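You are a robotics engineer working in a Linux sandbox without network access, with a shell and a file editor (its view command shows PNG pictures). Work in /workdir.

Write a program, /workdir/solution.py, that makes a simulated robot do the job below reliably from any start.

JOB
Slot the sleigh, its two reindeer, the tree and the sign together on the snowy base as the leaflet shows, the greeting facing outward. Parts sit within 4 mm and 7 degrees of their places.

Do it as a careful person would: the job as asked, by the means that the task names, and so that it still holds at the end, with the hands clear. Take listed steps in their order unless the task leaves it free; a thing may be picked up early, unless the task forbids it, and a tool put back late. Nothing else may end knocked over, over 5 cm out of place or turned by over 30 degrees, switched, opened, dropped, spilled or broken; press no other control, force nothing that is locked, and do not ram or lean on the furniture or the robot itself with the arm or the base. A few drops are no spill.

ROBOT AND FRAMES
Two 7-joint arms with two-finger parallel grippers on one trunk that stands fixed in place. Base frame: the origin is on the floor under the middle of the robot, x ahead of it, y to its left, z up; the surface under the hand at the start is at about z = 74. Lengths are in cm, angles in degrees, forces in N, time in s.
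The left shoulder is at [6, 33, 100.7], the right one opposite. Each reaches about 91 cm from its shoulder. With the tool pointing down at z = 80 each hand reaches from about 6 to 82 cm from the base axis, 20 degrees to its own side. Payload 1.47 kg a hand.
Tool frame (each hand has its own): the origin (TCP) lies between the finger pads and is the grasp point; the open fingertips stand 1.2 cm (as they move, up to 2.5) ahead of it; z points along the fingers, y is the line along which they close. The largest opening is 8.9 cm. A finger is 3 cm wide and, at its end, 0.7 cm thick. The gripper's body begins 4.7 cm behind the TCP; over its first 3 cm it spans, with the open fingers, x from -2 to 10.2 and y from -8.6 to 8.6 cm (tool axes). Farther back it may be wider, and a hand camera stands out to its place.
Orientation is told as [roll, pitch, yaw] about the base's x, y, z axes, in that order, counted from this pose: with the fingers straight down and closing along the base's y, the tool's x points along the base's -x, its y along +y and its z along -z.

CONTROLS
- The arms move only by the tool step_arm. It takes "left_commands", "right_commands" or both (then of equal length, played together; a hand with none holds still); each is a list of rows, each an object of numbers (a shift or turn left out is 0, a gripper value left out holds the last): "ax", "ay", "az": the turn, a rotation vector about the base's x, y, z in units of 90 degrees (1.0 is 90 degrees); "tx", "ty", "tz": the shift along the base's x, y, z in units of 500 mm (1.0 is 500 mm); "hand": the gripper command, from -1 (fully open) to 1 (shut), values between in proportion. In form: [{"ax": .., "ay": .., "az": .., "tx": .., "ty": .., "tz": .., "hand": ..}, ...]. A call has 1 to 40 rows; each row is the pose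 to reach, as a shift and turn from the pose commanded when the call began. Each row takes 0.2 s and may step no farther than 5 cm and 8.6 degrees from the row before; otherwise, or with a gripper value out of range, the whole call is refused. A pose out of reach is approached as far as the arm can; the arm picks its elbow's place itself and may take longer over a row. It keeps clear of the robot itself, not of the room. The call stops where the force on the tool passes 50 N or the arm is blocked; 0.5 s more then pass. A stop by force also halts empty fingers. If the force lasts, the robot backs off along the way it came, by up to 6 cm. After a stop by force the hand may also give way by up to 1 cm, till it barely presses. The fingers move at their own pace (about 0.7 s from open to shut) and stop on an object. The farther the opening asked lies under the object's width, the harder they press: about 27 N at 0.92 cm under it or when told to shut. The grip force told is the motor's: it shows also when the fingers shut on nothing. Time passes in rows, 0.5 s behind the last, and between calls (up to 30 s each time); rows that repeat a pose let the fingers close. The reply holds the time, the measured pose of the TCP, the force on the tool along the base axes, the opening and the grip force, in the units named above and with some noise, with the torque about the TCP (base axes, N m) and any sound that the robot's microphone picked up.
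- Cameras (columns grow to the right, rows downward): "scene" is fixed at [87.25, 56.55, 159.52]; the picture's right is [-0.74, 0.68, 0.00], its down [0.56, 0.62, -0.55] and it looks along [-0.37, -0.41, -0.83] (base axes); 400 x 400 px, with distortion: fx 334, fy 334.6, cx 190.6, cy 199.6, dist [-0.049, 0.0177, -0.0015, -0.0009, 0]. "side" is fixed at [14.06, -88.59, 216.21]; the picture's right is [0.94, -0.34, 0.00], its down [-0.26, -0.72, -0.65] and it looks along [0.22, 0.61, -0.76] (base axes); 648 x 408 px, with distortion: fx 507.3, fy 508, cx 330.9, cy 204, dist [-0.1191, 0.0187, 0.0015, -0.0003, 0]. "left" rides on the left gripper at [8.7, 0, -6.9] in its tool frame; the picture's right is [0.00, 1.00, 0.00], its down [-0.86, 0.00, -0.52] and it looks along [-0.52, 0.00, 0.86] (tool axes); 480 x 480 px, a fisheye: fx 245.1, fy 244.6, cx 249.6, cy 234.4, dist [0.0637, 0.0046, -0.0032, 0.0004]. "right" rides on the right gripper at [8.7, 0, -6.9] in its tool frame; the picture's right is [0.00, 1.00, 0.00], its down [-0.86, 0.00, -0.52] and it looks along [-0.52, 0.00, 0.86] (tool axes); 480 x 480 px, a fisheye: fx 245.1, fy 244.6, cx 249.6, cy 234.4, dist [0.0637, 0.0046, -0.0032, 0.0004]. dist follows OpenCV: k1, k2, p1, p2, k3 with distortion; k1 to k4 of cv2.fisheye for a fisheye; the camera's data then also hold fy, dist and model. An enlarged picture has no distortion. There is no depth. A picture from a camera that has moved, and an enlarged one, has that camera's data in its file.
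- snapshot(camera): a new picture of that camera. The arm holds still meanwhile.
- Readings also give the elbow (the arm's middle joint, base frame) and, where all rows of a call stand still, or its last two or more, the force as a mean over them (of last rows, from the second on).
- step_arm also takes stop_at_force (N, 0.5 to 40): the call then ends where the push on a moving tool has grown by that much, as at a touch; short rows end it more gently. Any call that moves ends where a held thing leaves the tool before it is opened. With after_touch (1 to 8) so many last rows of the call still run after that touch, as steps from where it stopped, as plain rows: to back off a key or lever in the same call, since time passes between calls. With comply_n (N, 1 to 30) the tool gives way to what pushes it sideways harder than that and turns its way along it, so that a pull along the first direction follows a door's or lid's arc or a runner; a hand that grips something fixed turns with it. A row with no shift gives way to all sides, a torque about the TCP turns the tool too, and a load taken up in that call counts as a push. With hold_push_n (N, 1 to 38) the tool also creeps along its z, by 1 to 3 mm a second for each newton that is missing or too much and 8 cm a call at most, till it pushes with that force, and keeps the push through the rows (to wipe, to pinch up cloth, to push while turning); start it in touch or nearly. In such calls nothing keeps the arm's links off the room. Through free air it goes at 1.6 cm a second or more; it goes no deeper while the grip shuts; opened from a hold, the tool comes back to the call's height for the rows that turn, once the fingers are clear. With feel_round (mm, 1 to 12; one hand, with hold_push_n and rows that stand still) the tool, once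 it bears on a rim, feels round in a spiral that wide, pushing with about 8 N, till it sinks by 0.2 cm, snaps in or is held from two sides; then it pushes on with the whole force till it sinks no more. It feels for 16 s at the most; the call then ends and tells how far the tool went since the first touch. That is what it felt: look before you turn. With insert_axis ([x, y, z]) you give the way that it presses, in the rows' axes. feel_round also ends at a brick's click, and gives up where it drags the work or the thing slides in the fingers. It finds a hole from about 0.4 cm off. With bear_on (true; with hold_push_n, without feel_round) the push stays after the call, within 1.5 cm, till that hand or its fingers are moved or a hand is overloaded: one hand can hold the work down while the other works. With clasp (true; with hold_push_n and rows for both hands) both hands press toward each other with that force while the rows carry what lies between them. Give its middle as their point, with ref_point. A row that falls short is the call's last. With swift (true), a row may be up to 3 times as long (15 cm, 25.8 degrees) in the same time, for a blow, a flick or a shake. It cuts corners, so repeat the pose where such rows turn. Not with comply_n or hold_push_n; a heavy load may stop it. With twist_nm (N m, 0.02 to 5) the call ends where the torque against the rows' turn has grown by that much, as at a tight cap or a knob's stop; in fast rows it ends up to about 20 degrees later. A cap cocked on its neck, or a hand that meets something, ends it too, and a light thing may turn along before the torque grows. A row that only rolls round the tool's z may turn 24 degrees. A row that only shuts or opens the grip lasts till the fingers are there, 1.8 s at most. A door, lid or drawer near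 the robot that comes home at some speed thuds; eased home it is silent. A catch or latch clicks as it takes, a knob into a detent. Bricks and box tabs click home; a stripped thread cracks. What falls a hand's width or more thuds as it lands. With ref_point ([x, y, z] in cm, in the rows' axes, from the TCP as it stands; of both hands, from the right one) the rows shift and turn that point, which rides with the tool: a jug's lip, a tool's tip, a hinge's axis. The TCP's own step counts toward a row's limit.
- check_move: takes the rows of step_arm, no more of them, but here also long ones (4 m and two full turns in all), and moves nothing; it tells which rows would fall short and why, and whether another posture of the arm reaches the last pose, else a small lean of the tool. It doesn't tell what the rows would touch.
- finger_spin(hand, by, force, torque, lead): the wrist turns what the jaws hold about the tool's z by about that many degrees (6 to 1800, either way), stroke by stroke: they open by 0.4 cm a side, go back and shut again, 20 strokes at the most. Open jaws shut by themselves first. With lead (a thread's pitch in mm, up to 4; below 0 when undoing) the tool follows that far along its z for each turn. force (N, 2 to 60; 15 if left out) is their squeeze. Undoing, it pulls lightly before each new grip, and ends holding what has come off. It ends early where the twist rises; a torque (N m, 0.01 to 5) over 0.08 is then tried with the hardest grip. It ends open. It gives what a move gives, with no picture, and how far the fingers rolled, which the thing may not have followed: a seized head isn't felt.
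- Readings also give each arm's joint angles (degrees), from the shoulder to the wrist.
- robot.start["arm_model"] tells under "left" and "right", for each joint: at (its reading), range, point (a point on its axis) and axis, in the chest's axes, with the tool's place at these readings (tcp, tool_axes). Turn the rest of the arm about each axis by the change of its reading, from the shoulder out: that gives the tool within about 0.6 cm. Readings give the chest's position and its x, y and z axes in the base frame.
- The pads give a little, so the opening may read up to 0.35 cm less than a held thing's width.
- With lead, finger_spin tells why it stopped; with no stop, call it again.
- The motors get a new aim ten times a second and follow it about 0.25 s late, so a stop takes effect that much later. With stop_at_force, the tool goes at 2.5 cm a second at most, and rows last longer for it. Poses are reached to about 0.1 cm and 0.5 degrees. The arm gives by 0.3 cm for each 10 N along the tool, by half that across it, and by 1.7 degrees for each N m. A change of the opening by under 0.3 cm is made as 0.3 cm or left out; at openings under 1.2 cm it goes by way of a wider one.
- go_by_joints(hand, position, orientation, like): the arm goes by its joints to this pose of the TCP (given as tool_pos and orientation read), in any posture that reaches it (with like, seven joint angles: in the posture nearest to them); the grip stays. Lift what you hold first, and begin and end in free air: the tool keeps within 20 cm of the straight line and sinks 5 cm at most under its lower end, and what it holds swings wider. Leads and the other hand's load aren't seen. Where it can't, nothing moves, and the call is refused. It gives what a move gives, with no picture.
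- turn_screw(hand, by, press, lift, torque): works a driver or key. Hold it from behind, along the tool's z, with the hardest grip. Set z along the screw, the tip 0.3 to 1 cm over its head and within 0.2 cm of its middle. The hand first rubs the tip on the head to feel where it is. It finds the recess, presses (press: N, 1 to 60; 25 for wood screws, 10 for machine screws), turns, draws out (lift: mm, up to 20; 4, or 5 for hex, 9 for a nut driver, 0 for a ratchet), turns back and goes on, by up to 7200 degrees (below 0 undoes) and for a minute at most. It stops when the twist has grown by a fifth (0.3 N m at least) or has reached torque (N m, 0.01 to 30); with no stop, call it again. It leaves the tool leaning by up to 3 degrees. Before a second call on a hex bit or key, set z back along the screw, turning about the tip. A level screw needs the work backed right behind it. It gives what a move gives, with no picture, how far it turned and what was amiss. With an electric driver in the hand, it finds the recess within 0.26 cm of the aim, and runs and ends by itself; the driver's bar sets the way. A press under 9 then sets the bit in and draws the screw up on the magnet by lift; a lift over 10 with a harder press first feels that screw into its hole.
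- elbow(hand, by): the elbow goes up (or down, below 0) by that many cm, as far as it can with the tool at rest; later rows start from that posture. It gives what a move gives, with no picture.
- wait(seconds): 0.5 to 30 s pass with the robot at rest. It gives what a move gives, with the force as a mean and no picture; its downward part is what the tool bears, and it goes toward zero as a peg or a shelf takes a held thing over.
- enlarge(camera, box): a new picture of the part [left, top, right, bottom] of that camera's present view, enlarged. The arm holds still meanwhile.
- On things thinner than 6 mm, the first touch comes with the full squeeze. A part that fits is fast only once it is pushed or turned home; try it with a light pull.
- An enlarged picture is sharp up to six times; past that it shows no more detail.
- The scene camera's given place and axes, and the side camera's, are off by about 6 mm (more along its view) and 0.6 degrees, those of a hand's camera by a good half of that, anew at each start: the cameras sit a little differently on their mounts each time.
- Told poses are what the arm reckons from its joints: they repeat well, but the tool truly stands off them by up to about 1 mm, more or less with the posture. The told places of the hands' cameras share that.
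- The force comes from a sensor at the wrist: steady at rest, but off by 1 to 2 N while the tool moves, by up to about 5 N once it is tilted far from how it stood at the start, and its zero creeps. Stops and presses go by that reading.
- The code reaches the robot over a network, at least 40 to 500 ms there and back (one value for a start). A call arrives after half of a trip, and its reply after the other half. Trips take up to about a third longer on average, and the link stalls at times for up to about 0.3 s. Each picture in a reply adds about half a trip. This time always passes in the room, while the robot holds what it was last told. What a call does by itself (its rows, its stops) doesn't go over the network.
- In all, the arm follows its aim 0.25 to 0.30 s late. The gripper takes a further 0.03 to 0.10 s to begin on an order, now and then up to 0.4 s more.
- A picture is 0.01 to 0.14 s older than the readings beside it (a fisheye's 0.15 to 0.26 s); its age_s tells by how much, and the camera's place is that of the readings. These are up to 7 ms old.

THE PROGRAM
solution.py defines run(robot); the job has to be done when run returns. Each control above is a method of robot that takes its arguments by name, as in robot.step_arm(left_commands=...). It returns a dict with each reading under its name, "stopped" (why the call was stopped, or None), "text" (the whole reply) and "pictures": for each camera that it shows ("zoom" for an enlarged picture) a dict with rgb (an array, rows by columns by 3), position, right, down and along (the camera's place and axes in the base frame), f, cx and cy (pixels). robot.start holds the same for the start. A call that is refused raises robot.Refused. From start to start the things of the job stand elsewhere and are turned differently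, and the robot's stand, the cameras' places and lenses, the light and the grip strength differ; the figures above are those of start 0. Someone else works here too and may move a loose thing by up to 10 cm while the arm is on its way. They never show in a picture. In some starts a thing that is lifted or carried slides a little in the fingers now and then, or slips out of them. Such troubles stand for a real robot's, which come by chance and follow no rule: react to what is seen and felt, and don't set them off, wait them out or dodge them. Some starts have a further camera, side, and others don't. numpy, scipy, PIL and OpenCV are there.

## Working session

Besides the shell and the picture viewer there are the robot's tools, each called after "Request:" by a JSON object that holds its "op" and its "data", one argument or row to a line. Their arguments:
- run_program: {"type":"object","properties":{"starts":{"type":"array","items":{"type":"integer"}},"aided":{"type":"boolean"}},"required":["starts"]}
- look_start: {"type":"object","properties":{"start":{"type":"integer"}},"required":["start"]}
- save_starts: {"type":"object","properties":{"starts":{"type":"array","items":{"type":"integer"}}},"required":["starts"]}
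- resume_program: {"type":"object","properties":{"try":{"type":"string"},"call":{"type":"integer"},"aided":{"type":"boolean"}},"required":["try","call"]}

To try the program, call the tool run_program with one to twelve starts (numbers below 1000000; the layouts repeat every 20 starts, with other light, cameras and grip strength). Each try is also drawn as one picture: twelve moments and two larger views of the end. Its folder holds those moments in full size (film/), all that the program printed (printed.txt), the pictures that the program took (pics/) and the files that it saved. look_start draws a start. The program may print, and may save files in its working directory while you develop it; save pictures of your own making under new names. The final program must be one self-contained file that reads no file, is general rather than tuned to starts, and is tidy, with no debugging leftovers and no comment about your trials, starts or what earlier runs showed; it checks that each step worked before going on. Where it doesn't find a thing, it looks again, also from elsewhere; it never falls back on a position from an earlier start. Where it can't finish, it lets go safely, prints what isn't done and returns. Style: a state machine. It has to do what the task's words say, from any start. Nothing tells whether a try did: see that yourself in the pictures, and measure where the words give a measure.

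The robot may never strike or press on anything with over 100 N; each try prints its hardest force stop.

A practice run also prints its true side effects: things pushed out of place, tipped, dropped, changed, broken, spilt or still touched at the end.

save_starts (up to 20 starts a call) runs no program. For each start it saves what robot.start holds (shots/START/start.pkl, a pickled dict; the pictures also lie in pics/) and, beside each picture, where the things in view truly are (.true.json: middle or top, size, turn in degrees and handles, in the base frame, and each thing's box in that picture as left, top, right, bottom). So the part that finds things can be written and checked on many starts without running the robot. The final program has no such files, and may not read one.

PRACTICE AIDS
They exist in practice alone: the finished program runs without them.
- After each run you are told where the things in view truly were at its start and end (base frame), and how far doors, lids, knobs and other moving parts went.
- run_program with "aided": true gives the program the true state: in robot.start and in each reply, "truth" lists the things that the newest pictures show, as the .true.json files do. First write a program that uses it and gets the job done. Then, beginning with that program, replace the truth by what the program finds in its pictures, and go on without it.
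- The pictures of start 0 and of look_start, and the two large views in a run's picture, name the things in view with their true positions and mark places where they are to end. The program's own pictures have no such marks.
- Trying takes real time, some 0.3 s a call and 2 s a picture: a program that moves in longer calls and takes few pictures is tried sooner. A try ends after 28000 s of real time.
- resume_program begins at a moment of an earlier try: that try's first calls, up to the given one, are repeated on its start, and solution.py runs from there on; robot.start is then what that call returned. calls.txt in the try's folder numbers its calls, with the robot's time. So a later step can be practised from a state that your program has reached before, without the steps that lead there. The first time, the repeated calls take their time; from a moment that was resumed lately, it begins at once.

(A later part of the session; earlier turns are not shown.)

```bash
cd /workdir; cat src/b_vision.py
```

```text
# ------------------------------------------------------------------ pictures

FEATURES = np.array([[1 / 3, 1 / 3, 1 / 3], [1.6, -1.6, 0], [0, 1.6, -1.6]], np.float32)
PALETTE = np.array(list(COLOURS.values())) @ FEATURES.T


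class Lens:
    """Maps between rays in a camera's frame and pixels, for a pinhole or a fisheye."""

    def __init__(self, picture):
        self.focal = np.array([picture['f'], picture.get('fy', picture['f'])])
        self.centre = np.array([picture['cx'], picture['cy']])
        self.angles = None
        if picture.get('model') == 'fisheye':
            self.angles = np.linspace(0, 1.6, 400)
            self.radii = self.angles * np.polyval(list(picture['dist'])[::-1] + [1], self.angles ** 2)

    def pixels(self, q):
        if self.angles is None:
            return self.centre + self.focal * q[..., :2] / np.maximum(q[..., 2:], .1)
        angle = np.arctan2(np.hypot(q[..., 0], q[..., 1]), q[..., 2])
        return self.centre + self.focal * unit(q[..., :2]) * np.interp(angle, self.angles, self.radii)[..., None]

    def rays(self, pixels):
        plane = (pixels - self.centre) / self.focal
        if self.angles is None:
            return unit(np.c_[plane, np.ones(len(plane))])
        angle = np.interp(np.linalg.norm(plane, axis=1), self.radii, self.angles)
        return np.c_[unit(plane) * np.sin(angle)[:, None], np.cos(angle)]


class View:
    """A picture of a hand's camera, as white-balanced brightness and two colour differences."""

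    def __init__(self, picture, arm, tool, hands):
        self.arm, self.hands, self.lens = arm, hands, Lens(picture)
        left, _, right = np.linalg.svd(np.c_[picture['right'], picture['down'], picture['along']])
        self.told = np.eye(4)
        self.told[:3, :3] = left @ right
        self.told[:3, 3] = tool[:3, 3] + left @ right @ CAMERA_MOUNT[:3, :3].T @ CAMERA_MOUNT[:3, 3]
        rgb = cv2.GaussianBlur(picture['rgb'].astype(np.float32) / 255, (0, 0), .8)
        some = rgb[::4, ::4].reshape(-1, 3)
        grey = some[(np.ptp(some, axis=1) < .25 * some.max(1)) & (some.min(1) > .15) & (some.max(1) < .97)]
        if len(grey) > 300:
            tint = np.median(grey / grey.mean(1, keepdims=True), 0)
            rgb = rgb / tint
        self.glare = cv2.GaussianBlur((picture['rgb'][..., 0] > 248).astype(np.float32), (0, 0), 1.2).clip(0, .5)
        gain = .7 / np.clip(np.percentile(some.mean(1), 85), .4, 1)
        self.image = (gain * rgb) @ FEATURES.T

    @property
    def camera(self):
        return self.told @ self.arm.mount_error

    def pixels(self, points):
        return self.lens.pixels(apply(inv(self.camera), points))

    def contains(self, pixels, margin=5):
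        size = np.array(self.image.shape[1::-1])
        inside = ((pixels > margin) & (pixels < size - 1 - margin)).all(-1)
        if self.lens.angles is not None:
            inside &= np.linalg.norm(pixels - size / 2, axis=-1) < .56 * size[0]
        return inside

    def sample(self, pixels):
        grid = pixels.astype(np.float32)
        return cv2.remap(self.image, grid[..., 0], grid[..., 1], cv2.INTER_LINEAR, borderMode=cv2.BORDER_REPLICATE)

    def cast(self, pixels, bodies):
        """What each pixel ought to show: its distance, its colour and the index of its body."""
        camera = self.camera
        rays = camera[:3, :3] @ self.lens.rays(pixels).T
        depth = np.full(len(pixels), 1e3)
        colour, owner = np.tile(PALETTE[SHADE['table']], (len(pixels), 1)), np.full(len(pixels), -1)
        for k, body in enumerate(bodies):
            face, side = body.lighting
            for solid in body.solids:
                M = inv(body.pose @ solid.frame)
                origin, ways = apply(M, camera[:3, 3]), M[:3, :3] @ rays + 1e-12
                a, b = (solid.lo - origin)[:, None] / ways, (solid.hi - origin)[:, None] / ways
                near = np.minimum(a, b)
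                enter, leave = near.max(0), np.maximum(a, b).min(0)
                hit = np.flatnonzero((enter < leave) & (enter > 0) & (enter < depth))
                where, on_face = enter[hit], near[2, hit] == enter[hit]
                if solid.mask is not None and len(hit):
                    steps = np.linspace(where + 1e-4, leave[hit] - 1e-4, 16).T
                    inside = solid.covers(origin[:2] + steps[..., None] * ways.T[hit, None, :2])
                    first = inside.argmax(1)
                    where = steps[np.arange(len(hit)), first]
                    keep = inside.any(1) & (where < depth[hit])
                    hit, where, on_face = hit[keep], where[keep], (on_face & (first == 0))[keep]
                depth[hit], owner[hit] = where, k
                colour[hit] = np.where(on_face[:, None], face * PALETTE[solid.face], side * PALETTE[solid.side])
        return depth, colour, owner


class Edges:
    """The rim points of some bodies that a view ought to show, and the colour step at each."""

    def __init__(self, view, targets, scene):
        self.view, self.targets = view, targets
        shapes = [body.solids for body in targets]
        bodies = list(targets) + [body for body in scene + view.hands if not any(body.solids is s for s in shapes)]
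        self.owner = np.concatenate([np.full(len(body.rim), k) for k, body in enumerate(targets)])
        self.local = np.vstack([body.rim for body in targets])
        points = self.points()
        tangents = np.vstack([body.tangents @ body.pose[:3, :3].T for body in targets])
        self.pixels = view.pixels(points)
        along = view.pixels(points + .01 * tangents) - self.pixels
        self.normals = unit(along)[:, ::-1] * [1, -1]
        distance = np.linalg.norm(points - view.camera[:3, 3], axis=1)
        end_on = np.linalg.norm(along, axis=1) * distance < .002 * view.lens.focal[0]
        ahead = view.contains(self.pixels) & ~end_on & (apply(inv(view.camera), points)[:, 2] > 1)
        ahead = np.flatnonzero(ahead)[::1 + ahead.sum() // 2500]
        self.keep(ahead)
        distance = distance[ahead]
        probes = self.pixels + np.array([-2.5, -.8, .8, 2.5])[:, None, None] * self.normals
        depth, colour, owner = (a.reshape(4, len(ahead), *a.shape[1:]) for a in view.cast(probes.reshape(-1, 2), bodies))
        gap = depth[1:3] - distance
        own = ((owner[1:3] == self.owner) & (abs(gap) < .8)).any(0) & (gap.max(0) > -.12) & (gap.min(0) > -.8)
        sharp, wide = colour[2] - colour[1], (colour[2] + colour[3] - colour[0] - colour[1]) / 2
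        self.steps = unit(wide)
        self.keep(own & (np.linalg.norm(wide, axis=1) > .15) & ((unit(sharp) * self.steps).sum(1) > .6))

    def __len__(self):
        return len(self.owner)

    def keep(self, chosen):
        for name in ('owner', 'local', 'pixels', 'normals', 'steps'):
            if hasattr(self, name):
                setattr(self, name, getattr(self, name)[chosen])

    def points(self):
        poses = np.array([body.pose for body in self.targets])[self.owner]
        return np.einsum('nij,nj->ni', poses[:, :3, :3], self.local) + poses[:, :3, 3]

    def shifts(self):
        """How far, in pixels, each point now lies across its edge from where it was traced."""
        return ((self.view.pixels(self.points()) - self.pixels) * self.normals).sum(1)

    def responses(self, reach):
        """How well the picture shows each point's colour step, from -reach to reach pixels across."""
        across = np.arange(-reach - 1, reach + 2)[None, :, None]
        line = self.view.sample(self.pixels[:, None] + across * self.normals[:, None])
        step = line[:, 2:] - line[:, :-2]
        along = np.einsum('nsk,nk->ns', step, self.steps)
        aside = np.sqrt(np.maximum((step ** 2).sum(2) - along ** 2, 0))
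        return along - .25 * aside

    def measure(self, reach):
        """The offset of each point's edge in the picture, and whether there is one."""
        response = self.responses(reach + 1)
        before, mid, after = response[:, :-2], response[:, 1:-1], response[:, 2:]
        offsets = np.arange(-reach, reach + 1)
        merit = np.where((mid >= before) & (mid > after), mid, 0) / (1 + (offsets / reach) ** 2)
        rows, best = np.arange(len(self)), merit.argmax(1)
        a, b, c = before[rows, best], mid[rows, best], after[rows, best]
        found = merit[rows, best] > .018
        return offsets[best] + np.where(found, (a - c) / np.minimum(2 * (a - 2 * b + c), -1e-6), 0), found


class Match:
    """How a fit came out: its parameters, their uncertainty, and the share of edges that agree.

    support tells for each parameter that share among the edges which depend on it.
    """

    def __init__(self, x, spread, traces, place):
        self.x, self.spread = x, spread
        self.good, self.owners, self.support = np.zeros(0, bool), [], np.zeros(len(x))
        if traces:
            offsets, found = measure_all(traces, 3)
            self.good = found & (abs(offsets) < 1.5)
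            self.owners = [edges.targets[k] for edges in traces for k in edges.owner]
            weights = shift_slopes(traces, place, x) ** 2
            self.support = self.good @ weights / (weights.sum(0) + 1e-9)

    def hits(self, body):
        return self.good if body is None else self.good[[owner is body for owner in self.owners]]

    def count(self, body=None):
        return len(self.hits(body))

    def share(self, body=None):
        return self.hits(body).sum() / max(self.count(body), 1)


def measure_all(traces, reach):
    return [np.concatenate(column) for column in zip(*(edges.measure(reach) for edges in traces))]


def trace(views, targets, scene):
    return [edges for edges in (Edges(view, targets, scene) for view in views) if len(edges)]


def shift_slopes(traces, place, x):
    """Pixels by which each traced point moves across its edge, per unit of each parameter."""
    slopes = []
    for nudge in np.eye(len(x)):
        place(x + .01 * nudge)
        slopes.append(np.concatenate([edges.shifts() for edges in traces]) * 100)
    place(x)
    return np.array(slopes).T


def vote(traces, place, x, spans):
    """The parameters, within these spans of x, at which the most edges agree with the pictures."""
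    free = np.flatnonzero(spans)
    slopes, spans = shift_slopes(traces, place, x).T[free], np.array(spans, float)[free]
    extent = np.percentile(abs(slopes), 90, axis=1) * spans
    pitch = max(2., (np.prod(2 * extent + 2) / 6000) ** (1 / len(free)))
    reach = int(min(extent.sum() + 2, 120))
    response = np.vstack([edges.responses(reach) for edges in traces]).clip(0)
    response = cv2.dilate(response / (response + .05), np.ones((1, 2 * int(pitch / 2) + 1)))
    weights = (slopes ** 2 / ((slopes ** 2).sum(1, keepdims=True) + 1e-9)).sum(0)
    some = np.searchsorted(np.cumsum(weights), (np.arange(600) + .5) / 600 * weights.sum())
    axes = [np.linspace(-span, span, 2 * int(np.ceil(size / pitch)) + 1) for span, size in zip(spans, extent)]
    grid = np.array(list(itertools.product(*axes)))
    columns = np.rint(grid @ slopes[:, some] + reach).astype(int).clip(0, 2 * reach)
    score = response[some, columns].mean(1) - .02 * ((grid / spans) ** 2).mean(1)
    best = x.copy()
    best[free] += grid[score.argmax()]
    return best, int(pitch) + 3


def fit(views, targets, scene, place, priors, spans=None, reach=4):
    """Moves the model by place(x) until the targets' edges lie on those of the views.

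    priors are the parameters' expected sizes; spans, where given, are searched through first.
    """
    x, priors = np.zeros(len(priors)), np.array(priors, float)
    spread = priors
    place(x)
    traces = trace(views, targets, scene)
    if traces and spans is not None:
        x, reach = vote(traces, place, x, spans)
        place(x)
        traces = trace(views, targets, scene)
    for window in (reach, 3, 2):
        if not traces:
            break
        offsets, found = measure_all(traces, window)
        slopes, offsets = shift_slopes(traces, place, x)[found], offsets[found]
        step, errors, noise = 0, np.zeros(len(offsets)), .25 * window
        for _ in range(8):
            weights = .25 / (noise ** 2 + errors ** 2)
            normal = slopes.T * weights @ slopes + np.diag(priors ** -2)
            step = np.linalg.solve(normal, slopes.T @ (weights * offsets) - x / priors ** 2)
            errors = slopes @ step - offsets
        x, spread = x + step, np.sqrt(np.diag(np.linalg.inv(normal)))
        place(x)
        traces = trace(views, targets, scene)
    return Match(x, spread, traces, place)


def slider(body, axes, about=(0, 0, 0), frame=None):
    """A place function for fit: shifts (0 to 2) and turns (3 to 5) the body, about one of its points.

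    The axes are the body's own, or those of the given pose.
    """
    start, pivot = body.local.copy(), pose(about)
    if frame is not None:
        pivot[:3, :3] = body.pose[:3, :3].T @ frame[:3, :3]

    def place(x):
        six = np.zeros(6)
        six[list(axes)] = x
        body.local = start @ pivot @ twist(six) @ inv(pivot)
    return place


class TableMap:
    """The views put together as a map of one height, to search through for flat shapes."""

    CELL = 0.25

    def __init__(self, views, z, xs=(20, 90), ys=(-70, 75)):
        self.corner, self.z = np.array([xs[0], ys[0]]), z
        x, y = np.meshgrid(np.arange(*xs, self.CELL), np.arange(*ys, self.CELL))
        self.points = points = np.dstack([x, y, np.full(x.shape, z)])
        self.layers = []
        for view in views:
            pixels = view.pixels(points)
            coarse = pixels[::3, ::3]
            hidden = view.cast(coarse.reshape(-1, 2), view.hands)[2].reshape(coarse.shape[:2]) >= 0
            hidden = cv2.resize(hidden.astype(np.uint8), x.shape[::-1], interpolation=cv2.INTER_NEAREST)
            seen = cv2.erode((view.contains(pixels) & (hidden == 0)).astype(np.uint8), np.ones((9, 9)))
            weight = seen / np.linalg.norm(points - view.camera[:3, 3], axis=2) ** 6
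            self.layers.append((view.sample(pixels), weight.astype(np.float32)))

    def blend(self, cue):
        total = sum(weight for _, weight in self.layers) + 1e-30
        return sum(cue(image) * (weight / total) for image, weight in self.layers).astype(np.float32)

    def search(self, cues, stamps, yaws, count, near=None):
        """The best poses for a stamp; stamps(yaw) gives for each cue its points and their weights."""
        maps = [self.blend(cue) for cue in cues]
        scores = []
        for yaw in yaws:
            score = 0
            for layer, (points, weights) in zip(maps, stamps(yaw)):
                cells = np.rint(points[:, :2] / self.CELL).astype(int)
                half = abs(cells).max()
                kernel = np.zeros((2 * half + 1,) * 2, np.float32)
                np.add.at(kernel, (cells[:, 1] + half, cells[:, 0] + half), weights)
                score = score + cv2.filter2D(layer, -1, kernel, borderType=cv2.BORDER_CONSTANT)
            scores.append(score)
        scores, found = np.array(scores), []
        if near is not None:
            scores[:, np.linalg.norm(self.points[..., :2] - near[:2, 3], axis=2) > 14] = -1e9
        for _ in range(count):
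            k, row, column = np.unravel_index(scores.argmax(), scores.shape)
            found.append(flat(*(self.corner + self.CELL * np.array([column, row])), self.z, yaws[k]))
            scores[abs(wrap(yaws - yaws[k])) < 20, max(row - 12, 0):row + 13, max(column - 12, 0):column + 13] = -1e9
        return found


def slope_cue(axis):
    def cue(image):
        light = cv2.GaussianBlur(np.log(image[..., 0].clip(0) + .05), (0, 0), 1.3)
        slopes = np.gradient(light)[::-1]
        return slopes[axis] / (np.hypot(*slopes) + .02)
    return cue


def slot_cue(image):
    closed = cv2.morphologyEx(image[..., 0], cv2.MORPH_CLOSE, np.ones((5, 5)))
    dark = np.clip((closed - image[..., 0]) / (closed + .05) * 4 - .15, 0, 1)
    return cv2.GaussianBlur(cv2.dilate(dark, np.ones((3, 3))), (0, 0), 1)


def slab_candidates(table, body, count, near=None):
    """Likely poses of the base (light, with slots) or of a rack (dark), anywhere or near a pose."""
    length, width, _ = body.size
    outline = Solid([oblong(0, 0, length, width)], 0, 1, 'rack', 'rack', spacing=.3)
    outward = outline.tangents[:, [1, 0, 2]] * [1, -1, 0]
    is_base = body.name == 'base'
    polarity = (-1 if is_base else 1) / len(outward)
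    slots = np.vstack([np.linspace(s[0], s[2], 4) for s in SLOTS])
    plain = np.array(list(itertools.product(np.arange(-17.5, 18), np.arange(-5.5, 6))))
    marks = np.c_[np.vstack([slots, plain]), np.zeros(len(slots) + len(plain))]
    weights = np.r_[np.full(len(slots), 1 / len(slots)), np.full(len(plain), -1.5 / len(plain))]

    def stamps(yaw):
        T = flat(0, 0, 0, yaw)
        rim, normals = apply(T, outline.rim), apply(T, outward) * polarity
        return [(rim, normals[:, 0]), (rim, normals[:, 1]), (apply(T, marks), weights)]

    cues = [slope_cue(0), slope_cue(1)] + [slot_cue] * is_base
    if near is not None:
        return table.search(cues, stamps, yaw_of(near) + np.arange(-45, 46, 3.), count, near)
    found = table.search(cues, stamps, np.arange(-180, 180 if is_base else 0, 3.), count)
    return found if is_base else [T @ flat(0, 0, 0, yaw) for T in found for yaw in (0, 180)]


def table_edge(table):
    """The x of the table's near edge, where the floor's dark gives way to its light, or None."""
    light, seen = table.blend(lambda image: image[..., 0]), table.blend(lambda image: image[..., 0] * 0 + 1) > .5
    rises = np.where(seen[:, 4:] & seen[:, :-4], light[:, 4:] - light[:, :-4], 0)
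    counts = (rises > .2).sum(0)
    return table.corner[0] + (counts.argmax() + 3) * table.CELL if counts.max() > 60 else None


class Silhouette:
    """Where a view shows wood of a part's colour that no known thing accounts for: 1 there, -1 on other things."""

    def __init__(self, view, part, scene):
        self.view, self.eye = view, view.camera[:3, 3]
        size = view.image.shape[1::-1]
        bodies = [body for body in scene if body is not part] + view.hands
        pixels = np.dstack(np.meshgrid(*(np.arange(.5, n, 2) for n in size)))
        depth, owner = (a.reshape(pixels.shape[:2]) for a in view.cast(pixels.reshape(-1, 2), bodies)[::2])
        self.depth = cv2.resize(depth.astype(np.float32), size, interpolation=cv2.INTER_NEAREST)
        taken = np.isin(owner, [k for k, body in enumerate(bodies) if isinstance(body, Part) or body in view.hands])
        taken = cv2.dilate(cv2.resize(taken.astype(np.uint8), size), np.ones((5, 5))) > 0
        wanted = PALETTE[part.plate.face]
        chroma, way = view.image[..., 1:] / (view.image[..., :1] + .04), unit(wanted[1:])
        strength = (chroma @ way - .5 * abs(chroma @ [way[1], -way[0]])) * wanted[0] / np.linalg.norm(wanted[1:])
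        if part.plate.face == SHADE['tan']:
            strength = np.maximum(strength, 4 * chroma[..., 1]) + 28 * view.glare * (view.image[..., 2] - .012).clip(0, .045)
        evidence = np.clip((strength - .38) * 6, -1, 1)
        self.evidence = np.where(taken, np.minimum(evidence, 0), evidence).astype(np.float32)
        count, _, stats, middles = cv2.connectedComponentsWithStats((self.evidence > .2).astype(np.uint8))
        largest = 1.5 * np.linalg.norm(part.plate.hi - part.plate.lo) * view.lens.focal[0] / (self.eye[2] - 80)
        blobs = [k for k in range(1, count) if stats[k, 4] > 25 and stats[k, 2:4].max() < largest]
        blobs = sorted(blobs, key=lambda k: -stats[k, 4])[:8]
        self.rays = view.lens.rays(middles[blobs].reshape(-1, 2)) @ view.camera[:3, :3].T

    def shows(self, points):
        """The evidence at these points, which is 0 where they are hidden."""
        pixels = self.view.pixels(points).astype(np.float32)
        evidence, depth = (cv2.remap(layer, pixels, None, cv2.INTER_LINEAR) for layer in (self.evidence, self.depth))
        return np.where(depth > np.linalg.norm(points - self.eye, axis=-1) - .5, evidence, 0)


def crossings(silhouettes):
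    """The points over the table where the rays to blobs in two views meet."""
    points = []
    for one, two in itertools.combinations(silhouettes, 2):
        for a, b in itertools.product(one.rays, two.rays):
            s, t = np.linalg.lstsq(np.c_[a, -b], two.eye - one.eye, rcond=None)[0]
            p, q = one.eye + s * a, two.eye + t * b
            if np.linalg.norm(p - q) < 1.5 and TABLE_Z - 1 < p[2] < TABLE_Z + 14:
                points.append((p + q) / 2)
    return np.array(points)


class Stencil:
    """Points on a part's face and just beside it, to try poses against silhouettes."""

    def __init__(self, part):
        plate = part.plate
        points = plate.grid(.1, .5)
        inside = plate.covers(points[:, :2])
        close = np.any([plate.covers(points[:, :2] + step) for step in oblong(0, 0, .7, .7)], 0)
        chance = np.random.default_rng(0)
        self.face, self.halo = (apply(plate.frame, chance.choice(points[chosen], 120)) for chosen in (inside, close & ~inside))
        self.middle, self.normal = self.face.mean(0), part.normal

    def score(self, silhouettes, turns, middles, every=1):
        """How well the part, so turned and with its middle there, fills the silhouettes and no more."""
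        points = np.vstack([self.face[::every], self.halo[::every]]) - self.middle
        points, normals, total = np.einsum('nij,pj->npi', turns, points) + middles[:, None], turns @ self.normal, 0
        for silhouette in silhouettes:
            facing = (unit(silhouette.eye - middles) * normals).sum(1)
            face, halo = np.split(silhouette.shows(points + (np.sign(facing)[:, None] * normals * PLY / 2)[:, None]), 2, 1)
            total = total + abs(facing) * (face.mean(1) - halo.clip(0).mean(1))
        return total


def likely_poses(part, silhouettes, count):
    """The poses, well apart, at which the part best fills the silhouettes."""
    stencil, centres, chance = Stencil(part), crossings(silhouettes), np.random.default_rng(1)
    if not len(centres):
        return []
    tries = 24000
    tips = chance.normal(size=(tries, 3)) * [1, 1, 0] * chance.choice([.1, .4, 1], (tries, 1))
    tips += np.pi * chance.integers(2, size=(tries, 1)) * [1, 0, 0]
    turns = Rotation.from_rotvec(chance.uniform(-np.pi, np.pi, (tries, 1)) * [0, 0, 1])
    turns = (turns * Rotation.from_rotvec(tips) * Rotation.from_rotvec(chance.uniform(-np.pi, np.pi, (tries, 1)) * [0, 0, 1]))
    turns = turns.as_matrix() @ part.plate.frame[:3, :3].T
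    offsets = (chance.choice(stencil.face, tries) - stencil.middle) * chance.choice([0, 0, .3, .7], (tries, 1))
    middles = chance.choice(centres, tries) + np.einsum('nij,nj->ni', turns, offsets)
    scores = stencil.score(silhouettes, turns, middles, 3)
    for kept, scale in zip((300, 300, 300, 120, 120, 60, 60, 60, 30, 30, 30, 30), np.geomspace(1, .1, 12)):
        best = np.argsort(-scores)[:kept]
        noise = chance.normal(size=(kept, 24, 6)) * scale * [.45, .45, .45, .2, .2, .2] * (np.arange(24) > 0)[:, None]
        turns = Rotation.from_rotvec(noise[..., 3:].reshape(-1, 3)).as_matrix() @ np.repeat(turns[best], 24, 0)
        middles = (middles[best, None] + noise[..., :3]).reshape(-1, 3)
        scores = stencil.score(silhouettes, turns, middles, 1 if kept < 100 else 2)
        winners = scores.reshape(kept, 24).argmax(1) + 24 * np.arange(kept)
        turns, middles, scores = turns[winners], middles[winners], scores[winners]
    poses = []
    for k in np.argsort(-scores):
        T = pose(middles[k] - turns[k] @ stencil.middle)
        T[:3, :3] = turns[k]
        if all(abs(apply(T, stencil.face) - apply(other, stencil.face)).max() > .6 for _, other in poses):
            poses.append((scores[k], T))
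    return poses[:count]
```

```bash
cd /workdir; cat src/c_arm.py
```

```text
# ------------------------------------------------------------------ the arms

FULL_OPENING, PLATE_OPENING = 8.88, 1.3
SHOULDER = np.array([6, 33, 0])
WRIST_BACK, WRIST_OFFSET, ARM_LENGTH = 24.7, 7.6, 64.8
PARKING = (34, 50, 101, -90)
EASY_POSTURE = [0, 0, 0, 110, 0, 75, 60]


class Trouble(Exception):
    """A step did not work."""


class Dropped(Trouble):
    """The part has left the fingers."""


def tool_at(position, yaw, tilt=(0, 0)):
    """The tool pointing down at this yaw, then tilted about the x and y of the base frame."""
    return pose(position, (*tilt, 0)) @ flat(0, 0, 0, yaw) @ DOWN


def tilt_of(T):
    return angle_between(T[..., :3, 2], -UP)


def yaw_and_tilt(T):
    tilt = unit(np.cross(-UP, T[:3, 2])) * tilt_of(T)
    return yaw_of(pose(turn=-tilt) @ T @ DOWN), tilt[:2]


def difference(T, start):
    """The shift and the turn, along the base axes, that lead from start to T."""
    return T[:3, 3] - start[:3, 3], turn_of(T @ inv(start))


def bridged(start, poses):
    """The poses, with more between them wherever a step is too long for one row."""
    rows = []
    for T in poses:
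        shift, turn = difference(T, start)
        count = int(max(np.linalg.norm(shift) / 4.9, np.linalg.norm(turn) / 8.5)) + 1
        rows += [pose(start[:3, 3] + a * shift, a * turn) @ pose(-start[:3, 3]) @ start for a in np.arange(1, count) / count]
        rows.append(T)
        start = T
    return rows


def gap_to_line(points, a, b):
    """How near, seen from above, these points come to the line from a to b."""
    points, way = np.atleast_2d(points)[:, :2] - a[:2], b[:2] - a[:2]
    along = np.clip(points @ way / (way @ way + 1e-9), 0, 1)
    return np.linalg.norm(points - along[:, None] * way, axis=1).min()


class Arm:
    """One arm with its gripper and camera. A held part has the arm as its parent."""

    def __init__(self, rig, side):
        self.rig, self.side = rig, side
        self.sign = 1 if side == 'left' else -1
        self.shoulder = SHOULDER * [1, self.sign, 1] + rig.robot.start['chest position']
        self.lens = Lens(rig.robot.start['pictures'][side])
        self.mount_error = np.eye(4)
        self.held, self.held_width = None, 0.
        self.read(rig.robot.start)
        self.aim = self.pose

    def read(self, reply):
        readings = {key[len(self.side) + 1:]: value for key, value in reply.items() if key.startswith(self.side)}
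        if 'tool_pos' not in readings:
            return
        self.width, self.joints = readings['width'], np.array(readings['joint angles'])
        turn = Rotation.from_euler('xyz', readings['orientation'], degrees=True).as_rotvec(degrees=True)
        self.body = Body('hand', hand_solids(self.rounded_width), 2)
        self.body.local = pose(readings['tool_pos'], turn) @ DOWN

    @property
    def pose(self):
        return self.body.pose

    @property
    def rounded_width(self):
        return round(float(np.clip(self.width, 0, FULL_OPENING)), 1)

    @property
    def other(self):
        return self.rig.arms['right' if self.side == 'left' else 'left']

    @property
    def is_wound(self):
        """Whether the empty arm has got into a posture with joints near their ends."""
        return self.held is None and (abs(self.joints[[0, 1, 2, 4]]) > [115, 90, 115, 115]).any()

    def on_own_side(self, x, y, z, yaw):
        """A pose given for the left arm, mirrored for the right one."""
        return tool_at((x, self.sign * y, z), self.sign * yaw)

    # -- what it can reach; T may be a stack of poses

    def span(self, T):
        """The line from the shoulder to the wrist."""
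        return T[..., :3, 3] - WRIST_BACK * T[..., :3, 2] - self.shoulder

    def slack(self, T):
        """By how much the arm is longer than this pose needs."""
        along, across = (self.span(T) * T[..., :3, 2]).sum(-1), np.cross(self.span(T), T[..., :3, 2])
        return ARM_LENGTH - np.hypot(along, np.linalg.norm(across, axis=-1) - WRIST_OFFSET)

    def forearm(self, T):
        """About how the forearm points, along the tool's axes, with the elbow up."""
        span = self.span(T)
        bend = np.sqrt(np.maximum(ARM_LENGTH ** 2 - (span ** 2).sum(-1, keepdims=True), 1))
        way = unit(span - bend * unit(np.cross(np.cross(span, UP), span)))
        return np.einsum('...i,...ij->j...', way, T[..., :3, :3])

    def roll_at(self, T):
        """About where the last joint stands at this pose; its range ends short of half a turn."""
        x, y, _ = self.forearm(T)
        return wrap(180 - self.sign * np.degrees(np.arctan2(y, -x)))

    def strain(self, T):
        """A cost for a last joint near its ends, a straight wrist, and an arm that is stretched, folded or drawn in."""
        span, slack = self.span(T), self.slack(T)
        excesses = [np.maximum(abs(self.roll_at(T)) - 125, 0) ** 2 / 200, 25 * (self.forearm(T)[2] - .85), .3 * (1.5 - slack),
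                    .4 * (slack - 41), .5 * (20 - np.hypot(span[..., 0], span[..., 1])), .6 * (4 - span[..., 0])]
        return np.maximum(excesses, 0).sum(0)

    def leaned(self, T):
        """The pose with the wrist leaned toward the shoulder as far as it takes to reach it."""
        axis = unit(np.cross(T[:3, 3] - self.shoulder, UP))
        out = T.copy()
        for angle in np.arange(.5, 45, .5):
            if self.slack(out) >= 1:
                break
            out[:3, :3] = pose(turn=axis * angle)[:3, :3] @ T[:3, :3]
        return out

    def hang(self, poses):
        """How far, at most, the hand and its load hang below the TCP at these poses."""
        points = np.vstack([hand_points(self.rounded_width), hand_points(PLATE_OPENING)])
        if self.held is not None:
            points = np.vstack([points, apply(self.held.local, self.held.rim)])
        return -(points @ np.array(poses)[:, 2, :3].T).min()

    def clear_height(self, T):
        """The height of the TCP at which the hand and its load pass over everything on the way to T."""
        top = max(self.rig.obstacles(self.held)[:, 2].max(), TABLE_Z + 11)
        return top + self.hang([self.pose] + self.line(self.pose, T, self.joints[6])) + 2

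    # -- moving

    def step(self, rows, end=None, **options):
        """Plays the rows, which lead to the given end. Returns why they stopped early, or None.

        Rows count from the commanded pose, which is kept as aim; readings only nudge that.
        """
        stopped = self.rig.call('step_arm', **{self.side + '_commands': rows}, **options)['stopped']
        if stopped or 'hold_push_n' in options:
            self.aim = self.pose
        elif end is not None:
            shift, turn = difference(self.pose, end)
            gain = .12 if np.linalg.norm(shift) < .4 and np.linalg.norm(turn) < 2 else 1
            self.aim = pose(end[:3, 3] + gain * shift, gain * turn) @ pose(-end[:3, 3]) @ end
        self.rig.check_loads()
        return stopped

    def follow(self, poses, opening=None, **options):
        """Goes through the poses, one to a row. Returns why it stopped early, or None."""
        while poses:
            poses, rows = bridged(self.aim, poses), []
            for T in poses[:40]:
                shift, turn = difference(T, self.aim)
                if np.linalg.norm(turn) > 160:
                    break
                rows.append(dict(zip(('tx', 'ty', 'tz', 'ax', 'ay', 'az'), map(float, np.r_[shift / 50, turn / 90]))))
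            if opening is not None:
                rows[0]['hand'] = float(1 - 2 * opening / FULL_OPENING)
            stopped = self.step(rows, poses[len(rows) - 1], **options)
            if stopped:
                return stopped
            poses = poses[len(rows):]
        return None

    def line(self, start, end, roll=None, pace=4.0):
        """Rows along the straight line; from this roll they turn the way that keeps the last joint in range."""
        (yaw, tilt), (end_yaw, end_tilt) = yaw_and_tilt(start), yaw_and_tilt(end)
        shift, spin = end[:3, 3] - start[:3, 3], wrap(end_yaw - yaw)

        def at(share):
            return self.leaned(tool_at(start[:3, 3] + share * shift, yaw + share * spin, tilt + share * (end_tilt - tilt)))

        if roll is not None:
            rolls = self.roll_at(np.array([at(share) for share in np.linspace(0, 1, 16)]))
            spin -= 360 * self.sign * round((roll + wrap(np.diff(np.r_[roll, rolls])).sum()) / 360)
        count = int(max(np.linalg.norm(shift) * 8 / pace, abs(spin), np.linalg.norm(end_tilt - tilt), 1))
        fine = [at(share) for share in np.arange(1, count + 1) / count]
        sizes = [max(np.linalg.norm(d) / pace, np.linalg.norm(w) / 7) for d, w in map(difference, fine, [start] + fine)]
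        done = np.cumsum(sizes)
        rows = int(np.ceil(done[-1] * 1.15 + 1))
        marks = done[-1] * (np.arange(1, rows) - .5) / max(rows - 1, 1)
        return [fine[k] for k in np.searchsorted(done, marks)] + [fine[-1]]

    @staticmethod
    def must(stopped):
        if stopped:
            raise Trouble(stopped)

    def move(self, T, pace=3.0, **options):
        """A short straight move. Returns why it stopped early, or None."""
        return self.follow(self.line(self.pose, T, pace=pace), **options)

    def travel(self, T, opening=None):
        """Goes up to a height that clears everything, across, and down to T."""
        if self.is_wound:
            self.unwind()
        self.other.make_way(self.pose[:3, 3], T[:3, 3])
        self.fly(T, opening)

    def fly(self, T, opening=None):
        start, clear = self.pose, self.clear_height(T)
        up, over, poses = start, at_height(T, max(T[2, 3], clear)), []
        if clear > start[2, 3] + .3:
            up = at_height(start, clear)
            poses = self.line(start, up, pace=3)
            if opening is not None:
                self.must(self.follow(poses))
                poses = []
        poses += self.line(up, over, self.joints[6])
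        if over[2, 3] > T[2, 3] + .3:
            poses += self.line(over, T, pace=3)
        self.must(self.follow(poses + poses[-1:], opening))
        shift, turn = difference(poses[-1], self.pose)
        if np.linalg.norm(shift) > 1.5 or np.linalg.norm(turn) > 4:
            raise Trouble('the ' + self.side + ' arm did not get there')

    def park(self):
        parking = self.on_own_side(*PARKING)
        if self.is_wound:
            self.unwind()
        elif np.linalg.norm(self.pose[:3, 3] - parking[:3, 3]) > 3:
            self.fly(parking)

    def make_way(self, start, end):
        """Parks the arm if the other hand would come near it on this line."""
        hand = apply(self.pose, [[0, 0, 0], [0, 0, -WRIST_BACK]])
        if self.held is None and gap_to_line(hand, start, end) < min(20, gap_to_line(hand, start, start) - 1):
            self.park()

    def unwind(self):
        """Parks the arm in a posture that leaves all its joints room to turn."""
        parking = self.on_own_side(*PARKING)
        height = max(self.clear_height(parking) + 6, parking[2, 3])
        if self.pose[2, 3] < height - 3:
            self.move(at_height(self.pose, height))
        orientation = Rotation.from_matrix((parking @ DOWN)[:3, :3]).as_euler('xyz', degrees=True)
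        try:
            self.rig.call('go_by_joints', hand=self.side, position=at_height(parking, height)[:3, 3].tolist(),
                          orientation=orientation.tolist(), like=EASY_POSTURE)
            self.aim = self.pose
        except Trouble:
            self.fly(parking)

    def grip(self, opening):
        self.step([{'hand': float(1 - 2 * opening / FULL_OPENING)}])

    def take(self, part, grasp):
        """Notes that the pads hold the part, which they have drawn into line with this grasp."""
        error = inv(self.pose) @ part.pose @ grasp
        if isinstance(part.parent, Arm):
            part.parent.held = None
        part.attach(self, pose(error[:3, 3] * [1, 0, 1], turn_of(error) * [0, 1, 0]) @ inv(grasp))
        self.held, self.held_width, part.shelved = part, self.width, False

    # -- looking

    def view(self, picture):
        return View(picture, self, self.pose, [arm.body for arm in self.rig.arms.values()])

    def snapshot(self):
        return self.view(self.rig.call('snapshot', camera=self.side)['pictures'][self.side])

    def look(self, point, size=290):
        """An enlarged picture of so many of the fisheye's pixels round this point."""
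        pixel = self.lens.pixels(apply(inv(self.pose @ CAMERA_MOUNT @ self.mount_error), point))
        middle = np.clip(pixel, size / 2, 480 - size / 2)
        box = [int(value) for value in np.r_[middle - size / 2, middle + size / 2]]
        return self.view(self.rig.call('enlarge', camera=self.side, box=box)['pictures']['zoom'])


class Rig:
    """The robot, its two arms, and the things that it knows of."""

    def __init__(self, robot):
        self.robot = robot
        self.arms = {side: Arm(self, side) for side in ('left', 'right')}
        self.base = make_base()
        self.racks = {side: make_rack(side) for side in self.arms}
        self.slabs = [self.base, *self.racks.values()]
        self.edge = 30.0
        self.parts = []
        for kind, side, home, goal, mates in LEAFLET:
            self.parts.append(Part(kind, self.racks[side], home, goal, [self.parts[k] for k in mates]))

    def call(self, control, **arguments):
        try:
            reply = getattr(self.robot, control)(**arguments)
        except self.robot.Refused as refusal:
            raise Trouble(str(refusal)) from refusal
        for arm in self.arms.values():
            arm.read(reply)
        return reply

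    def check_loads(self):
        for arm in self.arms.values():
            if arm.held is not None and arm.width < max(arm.held_width / 2, arm.held_width - .7):
                part, arm.held = arm.held, None
                part.lose()
                raise Dropped('the ' + part.name + ' slipped out')

    def group(self, slab):
        """The base or a rack with the parts that stand or lie on it."""
        return [slab] + [part for part in self.parts if part.parent is slab]

    @property
    def scene(self):
        """All bodies whose places are known."""
        return [body for body in self.slabs + self.parts
                if body.local is not None and (not isinstance(body.parent, Body) or body.parent.local is not None)]

    def obstacles(self, *but):
        """Points all over the parts."""
        parts = [body for body in self.scene if isinstance(body, Part) and body not in but]
        return np.vstack([apply(part.pose, part.surface) for part in parts] + [[0, 0, TABLE_Z]])

    def ground(self, points, margin=0.):
        """The height of the table, the base or a rack under each point."""
        return np.max([slab.heights(points, margin) for slab in self.slabs], 0)
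```

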